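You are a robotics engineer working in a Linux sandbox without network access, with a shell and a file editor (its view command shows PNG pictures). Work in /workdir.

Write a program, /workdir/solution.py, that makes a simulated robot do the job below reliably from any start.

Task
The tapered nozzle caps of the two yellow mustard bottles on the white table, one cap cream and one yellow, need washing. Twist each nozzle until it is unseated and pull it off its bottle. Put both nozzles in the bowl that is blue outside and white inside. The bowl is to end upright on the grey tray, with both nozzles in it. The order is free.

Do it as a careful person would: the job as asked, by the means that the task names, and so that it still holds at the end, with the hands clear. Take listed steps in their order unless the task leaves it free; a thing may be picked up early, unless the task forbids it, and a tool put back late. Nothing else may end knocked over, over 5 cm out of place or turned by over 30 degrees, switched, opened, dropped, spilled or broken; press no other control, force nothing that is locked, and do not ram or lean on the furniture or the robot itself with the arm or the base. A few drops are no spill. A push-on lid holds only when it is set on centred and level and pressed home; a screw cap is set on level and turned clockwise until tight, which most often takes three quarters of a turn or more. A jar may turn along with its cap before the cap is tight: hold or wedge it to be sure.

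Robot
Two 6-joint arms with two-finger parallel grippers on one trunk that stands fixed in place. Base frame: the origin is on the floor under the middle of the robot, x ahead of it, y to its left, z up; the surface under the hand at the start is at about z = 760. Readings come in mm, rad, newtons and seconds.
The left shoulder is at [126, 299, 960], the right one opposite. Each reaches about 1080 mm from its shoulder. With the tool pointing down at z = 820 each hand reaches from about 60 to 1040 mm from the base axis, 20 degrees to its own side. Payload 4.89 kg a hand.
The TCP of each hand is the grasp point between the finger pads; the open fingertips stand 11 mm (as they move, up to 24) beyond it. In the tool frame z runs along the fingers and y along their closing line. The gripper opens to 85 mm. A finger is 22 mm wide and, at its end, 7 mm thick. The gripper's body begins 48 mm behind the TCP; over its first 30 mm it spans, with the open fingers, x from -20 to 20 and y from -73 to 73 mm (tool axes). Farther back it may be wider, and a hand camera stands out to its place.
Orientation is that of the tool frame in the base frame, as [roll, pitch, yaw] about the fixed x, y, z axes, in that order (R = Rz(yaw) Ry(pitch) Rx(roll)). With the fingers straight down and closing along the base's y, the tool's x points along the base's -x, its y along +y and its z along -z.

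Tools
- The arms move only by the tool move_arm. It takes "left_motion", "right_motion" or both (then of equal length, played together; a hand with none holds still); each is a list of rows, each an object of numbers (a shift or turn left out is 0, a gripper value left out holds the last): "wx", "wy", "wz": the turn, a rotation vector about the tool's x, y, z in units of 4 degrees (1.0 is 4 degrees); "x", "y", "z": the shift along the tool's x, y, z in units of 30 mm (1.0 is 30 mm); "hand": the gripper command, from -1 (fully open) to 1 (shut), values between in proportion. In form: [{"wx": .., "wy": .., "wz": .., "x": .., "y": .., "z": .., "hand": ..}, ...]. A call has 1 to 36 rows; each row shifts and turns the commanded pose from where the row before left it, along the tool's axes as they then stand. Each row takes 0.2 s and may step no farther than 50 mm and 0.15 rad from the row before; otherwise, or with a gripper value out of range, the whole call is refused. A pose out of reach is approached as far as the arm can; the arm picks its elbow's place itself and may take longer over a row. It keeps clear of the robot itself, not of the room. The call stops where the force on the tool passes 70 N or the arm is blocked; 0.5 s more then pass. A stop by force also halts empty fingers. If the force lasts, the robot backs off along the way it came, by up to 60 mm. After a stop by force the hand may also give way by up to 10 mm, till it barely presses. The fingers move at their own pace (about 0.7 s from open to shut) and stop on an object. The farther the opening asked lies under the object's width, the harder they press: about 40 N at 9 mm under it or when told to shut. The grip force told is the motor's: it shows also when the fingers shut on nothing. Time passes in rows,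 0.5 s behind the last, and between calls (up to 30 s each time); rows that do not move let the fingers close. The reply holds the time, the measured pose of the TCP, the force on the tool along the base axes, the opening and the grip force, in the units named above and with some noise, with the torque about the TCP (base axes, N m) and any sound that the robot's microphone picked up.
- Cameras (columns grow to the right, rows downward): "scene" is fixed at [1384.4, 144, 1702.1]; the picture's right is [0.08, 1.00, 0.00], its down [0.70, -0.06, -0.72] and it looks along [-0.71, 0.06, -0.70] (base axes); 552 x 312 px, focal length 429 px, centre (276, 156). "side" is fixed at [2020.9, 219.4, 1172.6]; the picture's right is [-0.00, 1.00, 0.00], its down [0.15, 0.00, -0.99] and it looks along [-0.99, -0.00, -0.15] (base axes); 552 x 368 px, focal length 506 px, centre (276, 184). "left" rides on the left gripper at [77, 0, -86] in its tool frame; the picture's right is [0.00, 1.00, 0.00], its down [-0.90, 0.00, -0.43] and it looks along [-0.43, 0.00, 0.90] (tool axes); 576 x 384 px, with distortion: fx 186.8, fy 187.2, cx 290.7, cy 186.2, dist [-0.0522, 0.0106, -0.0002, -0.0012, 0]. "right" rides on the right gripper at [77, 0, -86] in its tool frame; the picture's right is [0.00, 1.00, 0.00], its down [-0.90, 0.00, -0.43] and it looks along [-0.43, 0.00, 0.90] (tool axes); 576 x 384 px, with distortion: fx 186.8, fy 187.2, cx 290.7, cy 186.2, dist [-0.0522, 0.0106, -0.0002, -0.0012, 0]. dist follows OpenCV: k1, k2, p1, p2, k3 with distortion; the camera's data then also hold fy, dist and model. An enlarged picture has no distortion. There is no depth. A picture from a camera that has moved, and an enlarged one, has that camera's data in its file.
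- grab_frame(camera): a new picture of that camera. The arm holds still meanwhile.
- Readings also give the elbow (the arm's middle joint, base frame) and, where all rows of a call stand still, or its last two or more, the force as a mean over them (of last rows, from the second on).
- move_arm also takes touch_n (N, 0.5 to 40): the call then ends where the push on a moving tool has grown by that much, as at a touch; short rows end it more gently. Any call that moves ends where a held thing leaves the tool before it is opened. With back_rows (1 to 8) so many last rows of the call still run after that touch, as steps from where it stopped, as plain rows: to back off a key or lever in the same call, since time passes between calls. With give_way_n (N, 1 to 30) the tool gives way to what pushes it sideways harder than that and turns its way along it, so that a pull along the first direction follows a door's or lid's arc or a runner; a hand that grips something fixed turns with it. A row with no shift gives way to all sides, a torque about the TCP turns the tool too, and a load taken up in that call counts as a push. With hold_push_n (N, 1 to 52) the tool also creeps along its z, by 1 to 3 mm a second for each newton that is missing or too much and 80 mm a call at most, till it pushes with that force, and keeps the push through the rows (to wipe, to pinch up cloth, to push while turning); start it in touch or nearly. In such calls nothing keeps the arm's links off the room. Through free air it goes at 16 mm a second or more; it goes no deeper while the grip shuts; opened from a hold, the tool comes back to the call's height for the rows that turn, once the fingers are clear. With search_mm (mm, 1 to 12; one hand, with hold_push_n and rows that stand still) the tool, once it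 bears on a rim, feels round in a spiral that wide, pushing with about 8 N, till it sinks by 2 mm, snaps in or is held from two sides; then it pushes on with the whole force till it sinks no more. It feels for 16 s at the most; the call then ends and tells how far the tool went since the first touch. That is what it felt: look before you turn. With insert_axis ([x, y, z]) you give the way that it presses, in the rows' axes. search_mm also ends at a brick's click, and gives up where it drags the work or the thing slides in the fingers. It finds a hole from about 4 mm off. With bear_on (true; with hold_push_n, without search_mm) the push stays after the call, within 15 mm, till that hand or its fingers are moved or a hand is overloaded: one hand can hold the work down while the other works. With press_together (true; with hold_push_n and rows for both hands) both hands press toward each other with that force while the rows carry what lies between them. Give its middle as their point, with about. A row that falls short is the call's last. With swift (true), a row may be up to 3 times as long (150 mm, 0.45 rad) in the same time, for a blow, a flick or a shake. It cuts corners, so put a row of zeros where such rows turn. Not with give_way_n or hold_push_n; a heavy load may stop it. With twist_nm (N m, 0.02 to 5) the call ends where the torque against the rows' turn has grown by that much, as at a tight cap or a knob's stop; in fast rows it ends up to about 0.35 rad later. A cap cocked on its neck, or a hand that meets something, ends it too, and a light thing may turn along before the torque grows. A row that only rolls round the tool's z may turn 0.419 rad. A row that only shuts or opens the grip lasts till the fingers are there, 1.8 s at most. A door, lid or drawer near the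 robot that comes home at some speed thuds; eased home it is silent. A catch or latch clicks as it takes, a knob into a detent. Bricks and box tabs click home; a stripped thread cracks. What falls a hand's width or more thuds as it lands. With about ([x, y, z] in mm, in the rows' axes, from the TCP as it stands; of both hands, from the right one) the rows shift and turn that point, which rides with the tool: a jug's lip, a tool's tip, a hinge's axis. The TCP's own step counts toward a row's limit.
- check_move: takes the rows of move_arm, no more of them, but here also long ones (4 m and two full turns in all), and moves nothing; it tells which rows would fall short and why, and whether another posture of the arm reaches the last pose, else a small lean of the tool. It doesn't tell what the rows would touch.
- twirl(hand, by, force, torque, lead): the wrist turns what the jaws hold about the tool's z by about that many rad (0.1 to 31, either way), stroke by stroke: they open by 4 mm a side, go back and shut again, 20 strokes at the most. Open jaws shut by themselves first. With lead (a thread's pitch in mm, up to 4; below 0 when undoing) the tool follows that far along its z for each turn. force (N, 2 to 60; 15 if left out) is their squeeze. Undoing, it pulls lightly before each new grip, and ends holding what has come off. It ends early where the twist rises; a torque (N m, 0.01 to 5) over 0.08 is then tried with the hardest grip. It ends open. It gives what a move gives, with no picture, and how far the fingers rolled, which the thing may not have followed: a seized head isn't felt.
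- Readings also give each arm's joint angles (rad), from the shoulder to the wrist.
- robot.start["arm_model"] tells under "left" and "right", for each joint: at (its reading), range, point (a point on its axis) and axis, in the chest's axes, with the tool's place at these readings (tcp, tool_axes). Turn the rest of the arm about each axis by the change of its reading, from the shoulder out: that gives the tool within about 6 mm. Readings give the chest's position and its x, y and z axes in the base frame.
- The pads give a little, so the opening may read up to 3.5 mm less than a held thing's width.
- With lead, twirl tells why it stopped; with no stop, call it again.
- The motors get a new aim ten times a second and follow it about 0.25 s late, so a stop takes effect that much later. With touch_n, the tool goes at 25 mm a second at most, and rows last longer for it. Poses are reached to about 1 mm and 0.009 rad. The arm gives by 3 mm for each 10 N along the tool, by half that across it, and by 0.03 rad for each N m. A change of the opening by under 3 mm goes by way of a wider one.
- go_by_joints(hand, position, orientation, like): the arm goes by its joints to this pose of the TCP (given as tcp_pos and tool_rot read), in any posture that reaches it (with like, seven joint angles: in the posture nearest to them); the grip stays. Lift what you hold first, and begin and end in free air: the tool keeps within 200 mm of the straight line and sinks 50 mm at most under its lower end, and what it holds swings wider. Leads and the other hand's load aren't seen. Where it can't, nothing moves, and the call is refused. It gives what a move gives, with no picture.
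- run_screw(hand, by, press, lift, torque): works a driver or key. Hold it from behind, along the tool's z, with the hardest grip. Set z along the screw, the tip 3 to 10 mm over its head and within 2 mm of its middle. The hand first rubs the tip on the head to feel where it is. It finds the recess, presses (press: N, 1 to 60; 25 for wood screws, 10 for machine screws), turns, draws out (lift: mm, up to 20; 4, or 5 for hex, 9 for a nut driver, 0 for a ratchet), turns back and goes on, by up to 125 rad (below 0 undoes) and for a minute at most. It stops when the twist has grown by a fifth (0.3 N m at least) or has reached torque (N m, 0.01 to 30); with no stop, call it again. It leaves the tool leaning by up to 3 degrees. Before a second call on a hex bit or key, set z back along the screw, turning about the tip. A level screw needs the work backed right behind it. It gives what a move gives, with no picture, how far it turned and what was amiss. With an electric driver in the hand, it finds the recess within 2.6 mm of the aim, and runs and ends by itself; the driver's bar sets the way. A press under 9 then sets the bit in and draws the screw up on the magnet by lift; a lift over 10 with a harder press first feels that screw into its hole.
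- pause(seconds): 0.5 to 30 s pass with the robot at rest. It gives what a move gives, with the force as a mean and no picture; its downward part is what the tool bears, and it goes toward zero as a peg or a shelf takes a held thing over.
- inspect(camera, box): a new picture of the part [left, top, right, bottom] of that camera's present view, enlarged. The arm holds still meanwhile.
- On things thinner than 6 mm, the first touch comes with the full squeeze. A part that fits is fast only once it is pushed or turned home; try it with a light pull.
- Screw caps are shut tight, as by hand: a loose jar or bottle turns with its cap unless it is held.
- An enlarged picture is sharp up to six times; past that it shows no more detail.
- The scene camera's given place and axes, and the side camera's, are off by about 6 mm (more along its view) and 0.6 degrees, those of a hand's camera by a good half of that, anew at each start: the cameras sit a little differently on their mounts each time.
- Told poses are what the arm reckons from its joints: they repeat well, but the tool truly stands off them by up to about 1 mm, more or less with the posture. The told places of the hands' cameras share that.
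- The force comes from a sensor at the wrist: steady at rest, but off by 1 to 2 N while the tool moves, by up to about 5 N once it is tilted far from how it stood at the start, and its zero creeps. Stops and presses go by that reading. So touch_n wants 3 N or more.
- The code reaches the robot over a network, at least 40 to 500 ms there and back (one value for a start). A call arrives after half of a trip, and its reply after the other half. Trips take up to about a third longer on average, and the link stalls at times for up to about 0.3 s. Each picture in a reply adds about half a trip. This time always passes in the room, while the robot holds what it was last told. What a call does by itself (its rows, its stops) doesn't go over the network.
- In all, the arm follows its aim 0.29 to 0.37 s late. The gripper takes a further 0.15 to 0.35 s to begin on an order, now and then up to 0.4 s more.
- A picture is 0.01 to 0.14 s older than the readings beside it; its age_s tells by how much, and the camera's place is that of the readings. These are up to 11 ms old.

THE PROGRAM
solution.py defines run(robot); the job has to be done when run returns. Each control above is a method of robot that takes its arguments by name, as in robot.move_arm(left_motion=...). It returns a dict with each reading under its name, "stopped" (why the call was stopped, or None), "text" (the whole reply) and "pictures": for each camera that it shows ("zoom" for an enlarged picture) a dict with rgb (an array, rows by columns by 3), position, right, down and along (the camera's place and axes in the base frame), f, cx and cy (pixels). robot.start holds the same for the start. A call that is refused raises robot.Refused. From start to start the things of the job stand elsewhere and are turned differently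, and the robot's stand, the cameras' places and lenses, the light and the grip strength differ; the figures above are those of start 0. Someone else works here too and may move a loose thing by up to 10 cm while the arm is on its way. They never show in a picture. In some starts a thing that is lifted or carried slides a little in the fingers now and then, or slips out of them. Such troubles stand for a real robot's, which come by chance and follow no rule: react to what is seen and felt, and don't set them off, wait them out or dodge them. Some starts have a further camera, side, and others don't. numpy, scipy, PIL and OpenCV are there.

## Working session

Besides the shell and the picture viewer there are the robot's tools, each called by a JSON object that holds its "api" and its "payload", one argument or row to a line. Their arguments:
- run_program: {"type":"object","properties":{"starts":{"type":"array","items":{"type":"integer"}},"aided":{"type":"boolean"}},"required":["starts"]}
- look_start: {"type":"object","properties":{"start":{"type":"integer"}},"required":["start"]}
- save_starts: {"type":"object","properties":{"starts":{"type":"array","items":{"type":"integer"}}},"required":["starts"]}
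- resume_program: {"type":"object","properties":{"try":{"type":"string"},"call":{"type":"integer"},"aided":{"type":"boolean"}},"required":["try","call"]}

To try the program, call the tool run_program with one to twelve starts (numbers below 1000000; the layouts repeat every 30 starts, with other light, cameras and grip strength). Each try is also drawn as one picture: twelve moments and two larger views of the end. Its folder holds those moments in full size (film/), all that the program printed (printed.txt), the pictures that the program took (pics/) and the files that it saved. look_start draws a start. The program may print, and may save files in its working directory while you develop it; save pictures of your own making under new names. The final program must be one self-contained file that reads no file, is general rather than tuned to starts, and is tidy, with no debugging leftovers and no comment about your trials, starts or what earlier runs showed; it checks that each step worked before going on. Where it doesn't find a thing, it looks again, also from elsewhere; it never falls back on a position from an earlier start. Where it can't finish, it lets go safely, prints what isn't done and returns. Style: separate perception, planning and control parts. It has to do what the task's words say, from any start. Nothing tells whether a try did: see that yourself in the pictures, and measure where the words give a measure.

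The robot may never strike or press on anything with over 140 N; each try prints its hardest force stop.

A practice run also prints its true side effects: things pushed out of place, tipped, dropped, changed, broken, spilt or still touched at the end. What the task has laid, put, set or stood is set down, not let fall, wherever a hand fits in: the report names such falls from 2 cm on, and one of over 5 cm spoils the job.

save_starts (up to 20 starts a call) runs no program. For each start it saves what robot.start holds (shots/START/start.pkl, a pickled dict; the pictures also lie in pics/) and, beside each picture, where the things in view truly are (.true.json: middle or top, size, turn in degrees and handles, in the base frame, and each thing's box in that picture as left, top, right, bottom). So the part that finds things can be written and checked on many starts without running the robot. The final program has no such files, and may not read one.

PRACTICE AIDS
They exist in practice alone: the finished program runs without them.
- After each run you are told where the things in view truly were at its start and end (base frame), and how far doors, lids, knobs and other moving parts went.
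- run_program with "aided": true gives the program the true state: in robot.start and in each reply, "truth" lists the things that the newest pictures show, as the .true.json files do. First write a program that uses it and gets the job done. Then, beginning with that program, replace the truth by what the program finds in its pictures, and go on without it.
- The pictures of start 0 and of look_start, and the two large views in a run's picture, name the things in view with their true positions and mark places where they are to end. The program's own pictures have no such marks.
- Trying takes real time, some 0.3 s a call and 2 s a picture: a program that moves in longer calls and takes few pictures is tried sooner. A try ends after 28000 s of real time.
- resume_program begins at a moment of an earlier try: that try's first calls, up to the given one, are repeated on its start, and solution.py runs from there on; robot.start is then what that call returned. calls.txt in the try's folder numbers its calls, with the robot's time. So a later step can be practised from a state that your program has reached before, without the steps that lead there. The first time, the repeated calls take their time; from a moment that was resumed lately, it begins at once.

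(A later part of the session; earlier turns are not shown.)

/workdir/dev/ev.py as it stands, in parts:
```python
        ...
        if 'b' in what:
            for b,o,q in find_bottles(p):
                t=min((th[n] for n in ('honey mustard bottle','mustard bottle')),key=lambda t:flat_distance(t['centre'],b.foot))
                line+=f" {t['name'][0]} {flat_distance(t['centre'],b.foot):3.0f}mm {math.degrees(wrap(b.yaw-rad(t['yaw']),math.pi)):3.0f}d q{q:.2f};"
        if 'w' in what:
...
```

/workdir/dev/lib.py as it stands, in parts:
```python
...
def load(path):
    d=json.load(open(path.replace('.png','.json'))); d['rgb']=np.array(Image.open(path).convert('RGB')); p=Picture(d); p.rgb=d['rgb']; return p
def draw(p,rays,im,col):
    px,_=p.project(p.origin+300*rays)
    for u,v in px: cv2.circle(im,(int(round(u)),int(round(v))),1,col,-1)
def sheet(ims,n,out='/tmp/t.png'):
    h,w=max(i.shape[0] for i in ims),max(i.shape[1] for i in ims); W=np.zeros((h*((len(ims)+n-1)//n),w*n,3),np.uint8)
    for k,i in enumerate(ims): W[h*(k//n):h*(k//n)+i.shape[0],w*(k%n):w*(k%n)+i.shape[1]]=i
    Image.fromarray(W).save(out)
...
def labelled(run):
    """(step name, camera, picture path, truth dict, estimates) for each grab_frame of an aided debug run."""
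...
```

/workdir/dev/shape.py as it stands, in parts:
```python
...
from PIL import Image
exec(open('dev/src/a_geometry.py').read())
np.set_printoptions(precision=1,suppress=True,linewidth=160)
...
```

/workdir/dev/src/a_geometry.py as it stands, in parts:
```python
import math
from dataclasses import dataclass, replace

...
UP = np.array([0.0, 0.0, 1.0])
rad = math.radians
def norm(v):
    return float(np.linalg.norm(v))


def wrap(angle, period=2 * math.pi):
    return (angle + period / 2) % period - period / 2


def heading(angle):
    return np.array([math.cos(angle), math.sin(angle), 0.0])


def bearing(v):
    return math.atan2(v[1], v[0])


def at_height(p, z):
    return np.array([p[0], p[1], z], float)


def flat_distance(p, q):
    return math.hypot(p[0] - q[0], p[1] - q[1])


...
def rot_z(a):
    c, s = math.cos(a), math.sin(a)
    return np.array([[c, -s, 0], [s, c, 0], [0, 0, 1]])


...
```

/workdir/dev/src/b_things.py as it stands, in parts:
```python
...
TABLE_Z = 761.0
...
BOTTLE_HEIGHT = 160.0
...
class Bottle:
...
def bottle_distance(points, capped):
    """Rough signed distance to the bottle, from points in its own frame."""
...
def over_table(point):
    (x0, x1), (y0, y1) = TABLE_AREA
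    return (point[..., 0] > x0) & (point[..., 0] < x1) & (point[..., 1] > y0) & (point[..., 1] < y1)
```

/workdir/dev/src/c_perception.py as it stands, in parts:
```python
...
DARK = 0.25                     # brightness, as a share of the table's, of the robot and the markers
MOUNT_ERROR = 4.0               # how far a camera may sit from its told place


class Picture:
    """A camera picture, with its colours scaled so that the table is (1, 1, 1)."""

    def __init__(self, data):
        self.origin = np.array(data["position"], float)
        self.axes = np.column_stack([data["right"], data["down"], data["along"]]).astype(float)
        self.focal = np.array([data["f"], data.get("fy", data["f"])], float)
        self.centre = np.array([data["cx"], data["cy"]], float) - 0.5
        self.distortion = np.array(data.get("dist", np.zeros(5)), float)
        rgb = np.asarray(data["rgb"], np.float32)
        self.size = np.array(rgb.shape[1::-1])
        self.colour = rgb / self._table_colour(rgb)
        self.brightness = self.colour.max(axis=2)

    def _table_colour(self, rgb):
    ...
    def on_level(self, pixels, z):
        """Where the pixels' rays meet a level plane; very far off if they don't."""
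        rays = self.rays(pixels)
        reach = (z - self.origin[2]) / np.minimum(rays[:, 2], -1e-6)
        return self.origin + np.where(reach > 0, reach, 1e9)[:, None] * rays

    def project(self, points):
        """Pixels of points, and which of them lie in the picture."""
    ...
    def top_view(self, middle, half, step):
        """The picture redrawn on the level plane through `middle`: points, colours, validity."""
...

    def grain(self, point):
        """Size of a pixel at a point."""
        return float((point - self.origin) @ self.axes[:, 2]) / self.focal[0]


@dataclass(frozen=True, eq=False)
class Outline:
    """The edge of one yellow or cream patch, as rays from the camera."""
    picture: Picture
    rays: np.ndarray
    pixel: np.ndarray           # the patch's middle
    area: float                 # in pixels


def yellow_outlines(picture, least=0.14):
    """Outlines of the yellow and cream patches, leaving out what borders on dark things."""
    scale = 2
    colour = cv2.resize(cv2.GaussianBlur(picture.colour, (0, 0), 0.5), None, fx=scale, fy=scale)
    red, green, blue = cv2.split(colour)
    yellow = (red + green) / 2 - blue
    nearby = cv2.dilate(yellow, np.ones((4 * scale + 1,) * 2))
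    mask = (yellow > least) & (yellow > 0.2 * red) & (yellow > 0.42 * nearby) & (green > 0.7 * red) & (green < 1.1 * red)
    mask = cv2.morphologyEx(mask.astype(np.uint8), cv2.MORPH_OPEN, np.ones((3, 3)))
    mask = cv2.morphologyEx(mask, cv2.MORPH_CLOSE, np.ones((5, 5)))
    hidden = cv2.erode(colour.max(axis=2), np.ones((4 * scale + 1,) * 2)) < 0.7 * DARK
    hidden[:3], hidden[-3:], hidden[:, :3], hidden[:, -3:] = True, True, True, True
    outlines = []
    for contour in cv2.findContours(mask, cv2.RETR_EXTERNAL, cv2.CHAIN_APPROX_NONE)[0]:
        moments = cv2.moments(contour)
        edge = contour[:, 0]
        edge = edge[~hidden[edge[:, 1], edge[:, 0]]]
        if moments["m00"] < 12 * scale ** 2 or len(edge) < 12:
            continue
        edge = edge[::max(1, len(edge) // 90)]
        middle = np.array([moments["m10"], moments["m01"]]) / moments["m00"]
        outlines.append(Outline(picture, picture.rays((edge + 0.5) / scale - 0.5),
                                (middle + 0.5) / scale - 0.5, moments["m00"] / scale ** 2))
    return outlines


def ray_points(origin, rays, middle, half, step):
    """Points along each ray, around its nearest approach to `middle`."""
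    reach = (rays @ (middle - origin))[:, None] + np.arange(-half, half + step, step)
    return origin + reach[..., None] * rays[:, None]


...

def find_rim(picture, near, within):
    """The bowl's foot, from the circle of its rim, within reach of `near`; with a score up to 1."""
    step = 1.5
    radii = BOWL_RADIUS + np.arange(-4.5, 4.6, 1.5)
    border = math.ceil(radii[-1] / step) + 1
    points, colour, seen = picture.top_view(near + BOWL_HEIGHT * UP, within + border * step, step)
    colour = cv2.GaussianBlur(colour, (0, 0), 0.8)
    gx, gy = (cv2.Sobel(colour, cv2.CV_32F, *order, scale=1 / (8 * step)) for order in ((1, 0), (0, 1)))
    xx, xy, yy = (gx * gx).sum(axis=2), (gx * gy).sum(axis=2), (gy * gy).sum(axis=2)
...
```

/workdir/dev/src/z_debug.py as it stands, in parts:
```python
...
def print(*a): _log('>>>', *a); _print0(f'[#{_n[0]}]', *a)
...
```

View /tmp/t.png

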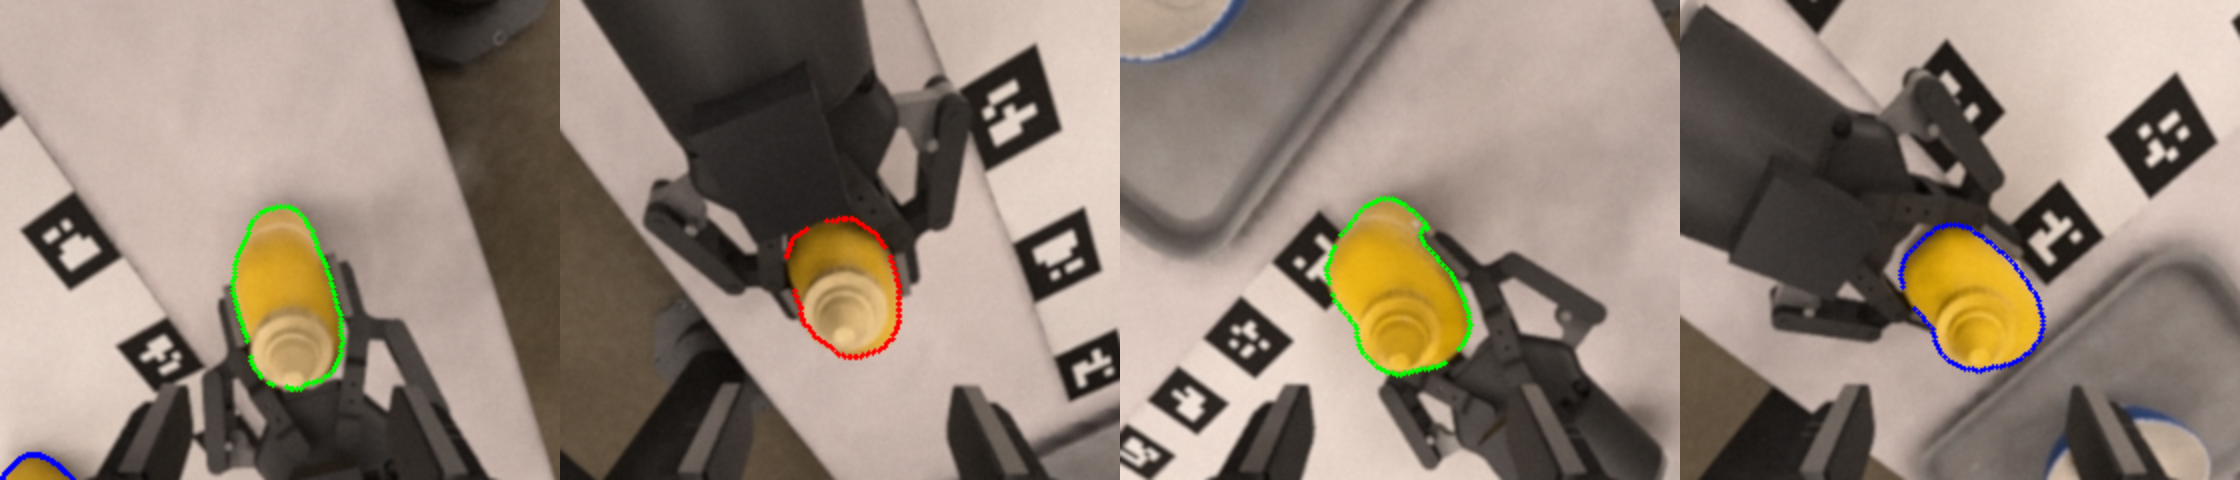

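```bash
cd /workdir; export OMP_NUM_THREADS=1 OPENBLAS_NUM_THREADS=1
python3 - <<'E'
p='dev/src/c_perception.py'; s=open(p).read()
a=s.index('@dataclass(frozen=True, eq=False)\nclass Outline'); b=s.index('def find_rim')
new='''@dataclass(frozen=True, eq=False)
class Outline:
    """Points on the edge of something yellow or cream, as rays from the camera."""
    picture: Picture
    rays: np.ndarray

    def thinned(self, count=80):
        return Outline(self.picture, self.rays[::max(1, len(self.rays) // count)])


@dataclass(frozen=True, eq=False)
class Patch:
    outline: Outline
    pixel: np.ndarray           # its middle
    area: float                 # in pixels


@functools.lru_cache(maxsize=8)
def yellow_patches(picture, least_saturation):
    """The yellow patches of a picture. Edges that border on dark things are left out of their outlines."""
    scale = 2
    colour = cv2.resize(cv2.GaussianBlur(picture.colour, (0, 0), 0.5), None, fx=scale, fy=scale)
    red, green, blue = cv2.split(colour)
    yellow = (red + green) / 2 - blue
    nearby = np.ones((4 * scale + 1,) * 2)
    mask = ((yellow > 0.1) & (yellow > least_saturation * red) & (yellow > 0.42 * cv2.dilate(yellow, nearby))
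            & (green > 0.7 * red) & (green < 1.1 * red))
    mask = cv2.morphologyEx(mask.astype(np.uint8), cv2.MORPH_OPEN, np.ones((3, 3)))
    mask = cv2.morphologyEx(mask, cv2.MORPH_CLOSE, np.ones((5, 5)))
    hidden = cv2.erode(colour.max(axis=2), nearby) < 0.7 * DARK
    hidden[:3], hidden[-3:], hidden[:, :3], hidden[:, -3:] = True, True, True, True
    patches = []
    for contour in cv2.findContours(mask, cv2.RETR_EXTERNAL, cv2.CHAIN_APPROX_NONE)[0]:
        moments = cv2.moments(contour)
        edge = contour[::scale, 0]
        edge = edge[~hidden[edge[:, 1], edge[:, 0]]]
        if moments["m00"] >= 12 * scale ** 2 and len(edge) >= 6:
            middle = np.array([moments["m10"], moments["m01"]]) / moments["m00"]
            patches.append(Patch(Outline(picture, picture.rays((edge + 0.5) / scale - 0.5)),
                                 (middle + 0.5) / scale - 0.5, moments["m00"] / scale ** 2))
    return patches


def ray_points(origin, rays, middle, half, step):
    """Points along each ray, around its nearest approach to `middle`."""
    reach = (rays @ (middle - origin))[:, None] + np.arange(-half, half + step, step)
    return origin + reach[..., None] * rays[:, None]


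def bottle_misfit(outline, bottle, shift=np.zeros(3), step=2.5):
    """By how much each ray of an outline misses (+) or cuts (-) the bottle, and at what height."""
    picture = outline.picture
    points = ray_points(picture.origin + picture.axes @ shift, outline.rays, bottle.foot + 93 * UP, 100, step)
    points = (points - bottle.foot) @ rot_z(bottle.yaw)
    distances = bottle_distance(points, bottle.capped)
    nearest = np.arange(len(points)), distances.argmin(axis=1)
    return distances[nearest], points[nearest][:, 2]


def softened(errors, width):
    """Residuals whose squares level off beyond a width, so that stray points count for little."""
    return np.sign(errors) * np.sqrt(np.log1p((errors / width) ** 2)) * width


def fit_bottle(outlines, guess, step=2.5):
    """Fit an upright bottle to outlines from one camera, along with that camera's mounting error.

    Returns the bottle and the share of the outlines that it explains.
    """
    outlines = [outline.thinned() for outline in outlines]
    slack = [0.6 + 0.5 * outline.picture.grain(guess.foot + 93 * UP) for outline in outlines]

    def unpack(x):
        return replace(guess, foot=at_height(x[:2], TABLE_Z), yaw=x[2] / 40)

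    def misfit(x):
        return np.concatenate([bottle_misfit(o, unpack(x), x[3:], step)[0] / s for o, s in zip(outlines, slack)])

    def residuals(x, width):
        return np.concatenate([softened(misfit(x), width), x[3:] / MOUNT_ERROR])

    x = np.array([guess.foot[0], guess.foot[1], 40 * guess.yaw, 0, 0, 0])
    for width in (8.0, 1.0):
        x = least_squares(residuals, x, args=(width,), max_nfev=14, xtol=1e-5, ftol=1e-3).x
    return unpack(x), float(np.mean(np.abs(misfit(x)) < 1.6))


def bottle_coverage(picture, bottle):
    """Share of the bottle's body that is yellow in the picture, of what is in view and not behind the robot."""
    across, height = np.meshgrid(np.linspace(-36, 36, 7), np.linspace(10, 130, 13))
    points = bottle.foot + across[..., None] * heading(bottle.yaw) + height[..., None] * UP
    colour = picture.colours_at(points.reshape(-1, 3))
    colour = colour[colour.max(axis=1) > DARK]
    return float(np.mean(saturation(colour) > YELLOW)) if len(colour) > 0.25 * across.size else 0.0


def edges_near(picture, bottle, band, lowest):
    """The yellow and cream edges within a band round a bottle's silhouette, from a height up."""
    rays = np.vstack([patch.outline.rays for patch in yellow_patches(picture, CREAM)] + [np.empty((0, 3))])
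    rays = rays[np.linalg.norm(np.cross(rays, bottle.foot + 93 * UP - picture.origin), axis=1) < 120]
    misfit, height = bottle_misfit(Outline(picture, rays), bottle)
    return Outline(picture, rays[(np.abs(misfit) < band) & (height > lowest)])


def trace_bottle(pictures, bottle, lowest=-math.inf):
    """Refit a bottle to the edges near its expected silhouette in one camera's pictures.

    Returns None if the pictures don't bear it out.
    """
    for band in (14.0, 8.0):
        outlines = [edges_near(picture, bottle, band, lowest) for picture in pictures]
        if any(len(o.rays) * o.picture.grain(bottle.foot + 93 * UP) < 130 for o in outlines):
            return None
        bottle, quality = fit_bottle(outlines, bottle)
    return bottle if quality > 0.65 and max(bottle_coverage(picture, bottle) for picture in pictures) > 0.45 else None


def find_bottles(picture, capped=True):
    """The upright bottles anywhere on the table in a picture."""
    found = []
    for patch in sorted(yellow_patches(picture, YELLOW), key=lambda patch: -patch.area):
        middle = picture.on_level(patch.pixel, TABLE_Z + 85)[0]
        if over_table(middle) and 1500 < patch.area * picture.grain(middle) ** 2 < 40000:
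            sight = bearing(middle - picture.origin)
            fits = [fit_bottle([patch.outline], Bottle(at_height(middle, TABLE_Z), sight + rad(turn), capped), 5.0)[0]
                    for turn in (15, 65, 115, 165)]
            best = min(fits, key=lambda fit: np.minimum(np.abs(bottle_misfit(patch.outline, fit)[0]), 5).mean())
            bottle = trace_bottle([picture], best)
            if bottle and all(flat_distance(bottle.foot, other.foot) > 50 for other in found):
                found.append(bottle)
    return found


def neck_darkness(picture, bottle):
    """Share of dark at the mouth of a bottle seen from above: high when it is open, nothing under a cap."""
    _, colour, seen = picture.top_view(bottle.foot + BOTTLE_HEIGHT * UP, 18, 1.5)
    return float(np.mean(seen & (colour.max(axis=2) < 0.33)))


'''
s=s[:a]+new+s[b:]
s=s.replace('''    def grain(self, point):''','''    def colours_at(self, points):
        """Colours at those of the points that lie in the picture."""
        pixels, seen = self.project(points)
        cols, rows = np.round(pixels[seen]).astype(int).T
        return self.colour[rows, cols]

    def grain(self, point):''')
s=s.replace('''MOUNT_ERROR = 4.0 ''','''YELLOW, CREAM = 0.45, 0.2       # least saturation of the bottles, and of the paler cap
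MOUNT_ERROR = 4.0 ''')
s=s.replace('''class Picture:''','''def saturation(colour):
    """How far a colour is from grey toward yellow, 0 to 1."""
    return ((colour[..., 0] + colour[..., 1]) / 2 - colour[..., 2]) / np.maximum(colour[..., 0], 0.1)


class Picture:''')
s=s.replace("        self.brightness = self.colour.max(axis=2)\n","")
open(p,'w').write(s)
p='dev/src/a_geometry.py'; s=open(p).read(); s=s.replace("import math\n","import functools\nimport math\n"); open(p,'w').write(s)
p='dev/ev.py'; s=open(p).read(); s=s.replace("for b,o,q in find_bottles(p):","for b in find_bottles(p):").replace(" q{q:.2f}",""); open(p,'w').write(s)
E
cat > /tmp/a.py <<'E'
__import__('sys').path.insert(0,'/workdir/dev')
from lib import *
def err(b,tr):
    if b is None: return ' ---NONE--- '
    t=min((tr[n] for n in ('honey','mustar')),key=lambda t:flat_distance(t[0],b.foot))
    return f"{flat_distance(t[0],b.foot):4.1f}/{math.degrees(wrap(b.yaw-rad(t[1]),math.pi)):3.0f}"
for run in sorted(glob.glob('runs/00[89]_*')+glob.glob('runs/010_*')):
    L=labelled(run); line=run[5:]; n=0
    for k,(name,cam,f,tr,est) in enumerate(L):
        if name.startswith('views<look_at_bottle'):
            p=load(f); tgt=p.on_level(p.centre+[0,-60],TABLE_Z+90)[0]; b=min(est.values(),key=lambda b:flat_distance(b.foot,tgt))
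            r=trace_bottle([p],b); fb=min(find_bottles(p,b.capped),key=lambda x:flat_distance(x.foot,b.foot),default=None)
            top=p,r or fb; n+=1
            if n<5: line+=f" |top{'C' if b.capped else 'o'} {err(fb,tr)} d{neck_darkness(p,top[1] or b):.2f}"
        elif name.startswith('take_bottle') and L[k-1][0].startswith('views') and n<5:
            p=load(f); r=trace_bottle([p],top[1]); line+=f" rdy {err(r,tr)} J {err(trace_bottle([top[0],p],top[1]),tr)}"
        elif name.startswith('take_bottle') and n<5:
            p=load(f); line+=f" grip {err(trace_bottle([p],top[1]),tr)}"
        elif name.startswith('take_cap') and L[k-1][0].startswith('take_cap'):
            ps=[load(L[k-1][2]),load(f)]; b=min(est.values(),key=lambda b:flat_distance(b.foot,ps[0].origin))
            line+=f" CAP {err(b,tr)} > {err(trace_bottle(ps,b,100),tr)} {err(trace_bottle(ps,b),tr)}"
    print(line,flush=True)
E
(python3 /tmp/a.py > /tmp/o1.txt 2>&1 & python3 dev/ev.py b scene,side 0 40 > /tmp/o2.txt 2>&1; wait); cat /tmp/o1.txt /tmp/o2.txt
```

```text
008_start0 |topC  1.9/  1 d0.00 rdy  4.9/  0 J  3.4/  1 grip  6.1/ -9 CAP  0.0/  1 >  ---NONE---   0.2/ -2 |topo  0.9/  0 d0.28 |topC  1.4/  1 d0.00 rdy  4.5/ -2 J  1.3/ -0 grip  4.7/ 11 CAP  1.4/ -0 >  0.4/ -0  0.5/ -0 |topo  1.0/  1 d0.32
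008_start22 |topC  4.0/  0 d0.00 rdy  2.1/  1 J  1.8/  0 grip  3.8/-14 CAP  0.8/  0 >  1.3/  0  1.2/  0 |topo  3.0/  0 d0.31 |topC  1.6/  1 d0.00 rdy  2.0/  1 J  4.5/  1 grip  4.6/-11 CAP  3.6/  3 >  ---NONE---   0.6/ -1 |topo  2.0/  0 d0.30
009_start11 |topC  3.2/  0 d0.00 rdy  7.9/  1 J  4.0/  1 grip  4.2/-10 CAP  2.2/  3 >  0.3/ -0  0.3/ -2 |topo  2.9/ -0 d0.31 |topC  4.4/ -1 d0.00 rdy  ---NONE---  J  5.2/ -1 grip  5.9/  1 CAP  3.2/  5 >  1.5/  1  1.6/  1 |topo  3.7/ -2 d0.28
009_start12 |topC  1.2/  0 d0.00 rdy  2.7/  3 J  4.1/ -0 grip  2.5/ -4 CAP  1.0/ -0 >  1.2/ -2  1.2/ -2 |topo  1.9/  0 d0.29 |topC  1.4/ -0 d0.02 rdy  1.6/ -1 J  0.6/ -1 grip  5.1/-13 CAP  2.2/ -1 >  0.9/ -0  1.0/  0 |topo  1.0/ -1 d0.32
009_start26 |topC  5.7/  0 d0.00 rdy  7.8/  1 J  2.5/  1 grip  4.7/ -8 CAP  1.4/  1 >  ---NONE---   0.1/ -3 |topo  5.0/ -0 d0.31 |topC  5.5/ -2 d0.00 rdy  3.3/ -2 J  4.2/ -2 grip  5.3/-10 CAP  4.1/ -2 >  ---NONE---   1.8/ -0 |topo  5.9/ -1 d0.30
009_start3 |topC  2.5/ -0 d0.00 rdy  4.5/ -2 J  3.3/ -1 grip  5.2/  4 CAP 10.4/ -1 >  1.4/ -2  1.3/ -1 |topo  2.5/ -1 d0.31 |topC  2.6/  0 d0.00 rdy  9.5/  3 J  3.0/  1 grip  3.5/ -6 CAP  1.4/  1 >  2.5/ -0  2.5/ -1 |topo  2.7/  0 d0.25
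009_start4 |topC  0.8/  0 d0.00 rdy  1.6/  1 J  2.4/  1 grip  4.5/-10 CAP  2.8/  1 >  0.5/ -0  0.6/ -1 |topo  0.8/  0 d0.29 |topC  1.3/  1 d0.00 rdy  2.3/  1 J  2.0/  1 grip  2.2/ -2 CAP  2.2/ -2 >  ---NONE---   2.3/  3 |topo  1.4/ -0 d0.35
009_start6 |topC  4.6/  2 d0.00 rdy  6.7/  1 J  7.4/  3 grip  9.4/ 15 CAP  3.2/  3 >  0.5/ -1  0.4/ -2 |topo  3.5/  0 d0.31 |topC  2.7/  1 d0.00 rdy  9.2/  3 J  0.9/  1 grip  4.3/-11 CAP  1.0/  1 >  1.2/  1  1.3/  1 |topo  5.0/  2 d0.27
009_start7 |topC  4.1/ -1 d0.00 rdy  3.9/ -1 J  4.7/ -1 grip  7.6/-11 CAP  4.5/  2 >  0.3/  0  0.4/ -2 |topo  3.8/ -0 d0.29 |topC  3.4/ -1 d0.00 rdy  5.0/ -2 J  3.7/ -1 grip  5.0/ -4 CAP  1.0/ -0 >  0.9/ -1  1.0/ -3 |topo  3.7/ -1 d0.21
009_start9 |topC  3.7/  1 d0.00 rdy  8.2/  2 J  3.1/  1 grip  4.9/ -9 CAP  1.0/  3 >  0.9/ -2  0.9/ -2 |topo  3.5/  1 d0.26 |topC  3.5/ -3 d0.00 rdy  1.6/  2 J  0.4/ -1 grip  3.8/-15
010_start1 |topC  2.3/ -1 d0.00 rdy  2.5/ -1 J  3.4/ -1 |topC  1.8/ -1 d0.01 rdy  2.4/ -1 J  1.8/ -1 |topC  1.8/ -1 d0.01 rdy  2.6/ -1 J  1.8/ -1 |topC  1.6/ -1 d0.01 rdy  2.3/ -1 J  1.6/ -1 CAP  3.0/ -0 >  1.4/ -0  1.5/ -2
010_start10 |topC  3.1/  1 d0.00 rdy  4.4/  2 J  8.0/  1 grip  3.9/ -8 CAP  2.0/  4 >  1.1/ -0  1.0/ -1 |topo  2.1/ -1 d0.28 |topC  2.3/ -0 d0.00 rdy  2.2/ -2 J  2.2/ -1 grip  3.4/ -2 CAP  0.0/ -1 >  0.8/ -2  0.8/ -1 |topo  2.8/  0 d0.32
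010_start2 |topC  6.5/  1 d0.00 rdy  8.9/ -1 J  2.6/  0 grip  8.2/-11 CAP  1.0/  2 >  0.3/ -1  0.4/ -2 |topo  5.8/ -1 d0.32 |topC  6.4/ -0 d0.00 rdy  7.7/ -2 J  4.3/ -1 grip  7.7/  8 CAP  3.2/ -1 >  1.6/ -1  1.6/ -1 |topo  6.6/ -1 d0.32
010_start43 |topC  6.1/  1 d0.00 rdy  6.7/ -1 J  5.2/  1 grip  8.0/-10 CAP  3.0/  4 >  ---NONE---   ---NONE---  |topo  4.3/ -1 d0.31 |topC  5.2/ -2 d0.00 rdy  5.4/  0 J  1.6/ -1 grip  8.0/ -7 CAP  1.0/ -1 >  ---NONE---   0.9/ -0 |topo  5.3/ -2 d0.29
010_start44 |topC  6.0/  2 d0.00 rdy  6.6/  3 J  6.3/  2 grip  2.4/ -3 CAP  2.8/  0 >  0.7/ -1  0.6/ -5 |topo  5.1/  1 d0.29 |topC  3.8/  1 d0.00 rdy  1.9/  1 J  1.1/  1 grip  3.7/ 10 CAP  1.0/  1 >  ---NONE---   1.6/ -2 |topo  3.9/  1 d0.32
010_start45 |topC  4.1/  1 d0.00 rdy  4.2/  0 J  2.6/  0 grip  5.7/ -9 CAP  2.2/  6 >  0.6/ -0  0.6/ -2 |topo  3.4/  0 d0.29 |topC  2.6/  0 d0.00 rdy  2.8/ -0 J  1.7/ -0 grip  5.1/-12 CAP  1.4/ -0 >  0.7/ -0  0.5/  0 |topo  2.7/  0 d0.31
010_start46 |topC  1.9/  0 d0.01 rdy  1.7/  1 J  1.5/ -0 grip  5.0/-12 CAP  0.0/ -0 >  ---NONE---   0.8/  1 |topo  0.8/ -1 d0.19 |topC  3.6/  0 d0.00 rdy  6.4/  0 J  5.5/ -0 grip  6.3/  9 CAP  2.8/  0 >  0.9/ -0  0.9/ -1 |topo  2.9/  0 d0.31
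010_start47 |topC  2.1/  1 d0.00 rdy  1.6/  1 J  1.9/  1 grip  4.6/-10 CAP  2.8/  2 >  0.3/ -1  0.3/ -1 |topo  3.2/  1 d0.30 |topC  4.6/  0 d0.00 rdy  3.1/  1 J  1.1/  1 |topC  4.7/  1 d0.00 rdy  3.0/  1 J  1.1/  1
010_start48 |topC  2.7/  0 d0.00 rdy  1.1/  1 J  3.0/  1 grip  2.9/-11 CAP  4.5/ -0 >  ---NONE---   0.3/ -3 |topo  3.7/  1 d0.30 |topC  3.5/  1 d0.00 rdy  0.9/  0 J  1.1/  1 grip  3.4/-12 CAP  1.4/ -2 >  ---NONE---   2.8/  4 |topo  3.2/  1 d0.33
010_start5 |topC  7.9/  1 d0.00 rdy 10.8/ -0 J  2.9/  1 grip  8.7/-10 CAP  3.0/  2 >  1.0/ -0  1.0/ -2 |topo  8.2/  0 d0.34 |topC  5.7/ -1 d0.00 rdy  5.7/  0 J  3.9/ -0 |topC  5.6/ -1 d0.00 rdy  5.5/ -0 J  3.8/ -0
010_start8 |topC  4.3/  1 d0.00 rdy  3.4/ -1 J  4.0/  0 grip  6.0/ -9 CAP  1.0/  2 >  0.7/ -1  0.8/ -2 |topo  5.3/  1 d0.29 |topC  4.9/ -0 d0.03 rdy  2.3/  1 J  3.0/ -0 grip  6.7/-11 CAP  2.0/  2 >  1.0/ -0  0.9/  0 |topo  5.0/ -2 d0.36
010_start9 |topC  3.9/  1 d0.00 rdy  7.7/  2 J  2.7/  2 grip  5.1/-11 CAP  0.0/  2 >  0.9/ -2  0.9/ -3 |topo  3.2/  0 d0.27 |topC  3.4/ -1 d0.00 rdy  5.7/ -3 J  2.9/ -1 grip  5.3/ -7 CAP  1.0/ -1 >  0.7/ -0  0.8/  0 |topo  4.0/ -0 d0.30
 0 |sc m   4mm   0d; h   7mm   0d; |si m   6mm   1d; h   8mm  -8d; 1.3s
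 1 |sc m  13mm   1d; h  19mm   3d; |si m   2mm   1d; h  11mm  -8d; 1.3s
 2 |sc m  20mm   0d; h  12mm  -2d; |si m  14mm  -1d; h  13mm   1d; 1.1s
 3 |sc m   8mm   2d; h   8mm  -2d; |si h   5mm   1d; 1.0s
 4 |sc m  11mm  -0d; h  17mm  -3d; |si m  34mm   3d; h  32mm -13d; 1.1s
 5 |sc m   9mm   0d; h   9mm  -2d; |si m  11mm  -1d; h   9mm  -4d; 1.3s
 6 |sc m  10mm   2d; h  17mm  -2d; |si h   7mm  -1d; m   2mm  -2d; 1.3s
 7 |sc m  11mm  -1d; h  11mm   2d; |si m   2mm   5d; h   7mm   2d; 1.4s
 8 |sc m  11mm   1d; h   7mm  -0d; |si m  19mm  -1d; h  21mm   5d; 1.5s
 9 |sc m  14mm  -1d; h  13mm  -3d; |si m   4mm   0d; 1.1s
10 |sc h  14mm   0d; m  16mm  -1d; |si m   4mm  -1d; h   6mm  -5d; 1.3s
11 |sc m  15mm  -2d; h  18mm  -1d; |si m   9mm   5d; 1.3s
12 |sc m  14mm   1d; h  18mm  -5d; |si m   5mm  -2d; h  15mm  -4d; 1.5s
13 |sc m  17mm   0d; h  21mm  -3d; |si m   4mm   2d; h  24mm  -1d; 1.3s
14 |sc m  11mm   0d; h  17mm   2d; |si h  10mm   0d; m   9mm   0d; 1.1s
15 |sc m  18mm   1d; h  13mm  -3d; |si m  12mm   2d; h  16mm  -2d; 1.3s
16 |sc m   6mm   1d; h  11mm  -6d; |si m   3mm   1d; h   5mm   2d; 1.3s
17 |sc m  15mm   1d; h  11mm   2d; |si m   6mm  -0d; h   6mm   0d; 1.0s
18 |sc h   9mm  -1d; m   9mm  -0d; |si m  15mm  -5d; h  44mm  -3d; 1.5s
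19 |sc m  10mm   3d; h  13mm   0d; |si m   9mm   1d; h  18mm  -2d; 1.3s
20 |sc m   3mm   1d; h  13mm  -0d; |si m  36mm -60d; 1.2s
21 |sc m  14mm   3d; h  16mm   1d; |si m  12mm   2d; h   9mm   2d; 1.1s
22 |sc m   3mm   0d; h   3mm   1d; |si h  27mm  -8d; m   5mm   5d; 1.1s
23 |sc m   6mm   2d; h  13mm   3d; |si h  38mm -51d; m  13mm  -4d; 1.1s
24 |sc h  11mm   2d; m  14mm   2d; |si h   8mm  -8d; m   6mm  -1d; 1.0s
25 |sc m   4mm   1d; h   3mm  -0d; |si h   7mm  -1d; m   7mm -59d; 1.3s
26 |sc m  10mm   0d; h  10mm  -1d; |si m  10mm   4d; h  11mm  -2d; 1.3s
27 |sc m  20mm   0d; h  26mm   3d; |si m   5mm   3d; h   8mm   2d; 1.3s
28 |sc m  12mm   1d; h  15mm  -1d; |si m  11mm  -0d; h   8mm  -5d; 1.2s
29 |sc m  33mm   1d; h   7mm -73d; |si m  12mm  -1d; h  11mm -16d; 1.1s
30 |sc h   7mm   0d; m  11mm   0d; |si m   4mm  -2d; h   1mm  -2d; 1.2s
31 |sc m  12mm  -1d; h   9mm  -0d; |si m   3mm  -1d; h  12mm -20d; 1.2s
32 |sc m  11mm   2d; h  10mm   1d; |si m   5mm   2d; h   9mm  -1d; 1.4s
33 |sc h  18mm  -0d; m  14mm   0d; |si m   4mm  -1d; 0.9s
34 |sc m   5mm   1d; h   4mm   1d; |si m   8mm  -2d; h  11mm -10d; 1.1s
35 |sc m   4mm  -3d; h   7mm   0d; |si m  15mm   0d; h   7mm   1d; 1.0s
36 |sc m  10mm   0d; h   7mm  -6d; |si h   5mm   0d; m  12mm -60d; 1.2s
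37 |sc m  16mm   2d; h  13mm   1d; |si m   6mm   1d; h  11mm  -1d; 1.1s
38 |sc m  17mm  -1d; h  22mm   7d; |si m  12mm  -3d; h  10mm  -8d; 1.1s
39 |sc m  15mm   2d; h  16mm  -3d; |si m   3mm   3d; h  16mm  -3d; 1.1s
```

```bash
cd /workdir; export OMP_NUM_THREADS=1 OPENBLAS_NUM_THREADS=1
cat > /tmp/a.py <<'E'
__import__('sys').path.insert(0,'/workdir/dev')
from lib import *
ims=[]
def show(f,tr,n):
    p=load(f); im=p.rgb.copy(); b=Bottle(at_height(tr[n][0],TABLE_Z),rad(tr[n][1])); o=edges_near(p,b,8,-1e9)
    draw(p,o.rays,im,(255,0,0)); print(f,len(o.rays)*p.grain(b.foot+93*UP),fit_bottle([o],b)[1],bottle_coverage(p,b)); ims.append(cv2.resize(im[0:240,150:430],None,fx=2,fy=2))
L=[x for x in labelled('runs/009_start11') if 'take_bottle' in x[0]]; show(L[2][2],L[2][3],'honey')
L=[x for x in labelled('runs/010_start43') if 'take_cap' in x[0]]; show(L[0][2],L[0][3],'mustar'); show(L[1][2],L[1][3],'mustar')
L=[x for x in labelled('runs/010_start43') if 'take_bottle' in x[0]]; show(L[1][2],L[1][3],'mustar')
for r in ['009_start11','010_start43','009_start4','010_start46']:
    L=labelled('runs/'+r); name,cam,f,tr,est=[x for x in L if 'put_cap' in x[0]][-1]; p=load(f); ims.append(cv2.resize(p.rgb[0:240,150:430],None,fx=2,fy=2))
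for r in ['009_start11','010_start43','009_start4','010_start46']:
    L=labelled('runs/'+r); row=[]
    for x in ([x for x in L if 'put_cap' in x[0]][-1],L[-2],L[-1],[x for x in L if 'put_cap' in x[0]][0]):
        p=load(x[2]); _,c,_=p.top_view(at_height(x[3]['cereal'][0],790),70,.5); s=saturation(cv2.GaussianBlur(c,(0,0),3))[:240,:280]
        row.append(cv2.applyColorMap(np.clip(s*400,0,255).astype(np.uint8),cv2.COLORMAP_TURBO)[...,::-1])
    ims.append(np.vstack([np.hstack(row[:2]),np.hstack(row[2:])]))
sheet(ims,4)
E
python3 /tmp/a.py; python3 -c "
from PIL import Image; m=Image.open('/tmp/t.png'); m.resize((m.width*3//4,m.height*3//4)).save('/tmp/t.png')"
```

```text
runs/009_start11/pics/112_left.png 365.5410619914347 0.6179775280898876 1.0
runs/010_start43/pics/059_right.png 219.31399855460376 0.9540229885057471 0.989010989010989
runs/010_start43/pics/061_right.png 117.64127665952887 0.9021739130434783 0.9875
runs/010_start43/pics/046_left.png 469.33520749464657 0.8470588235294118 1.0
```

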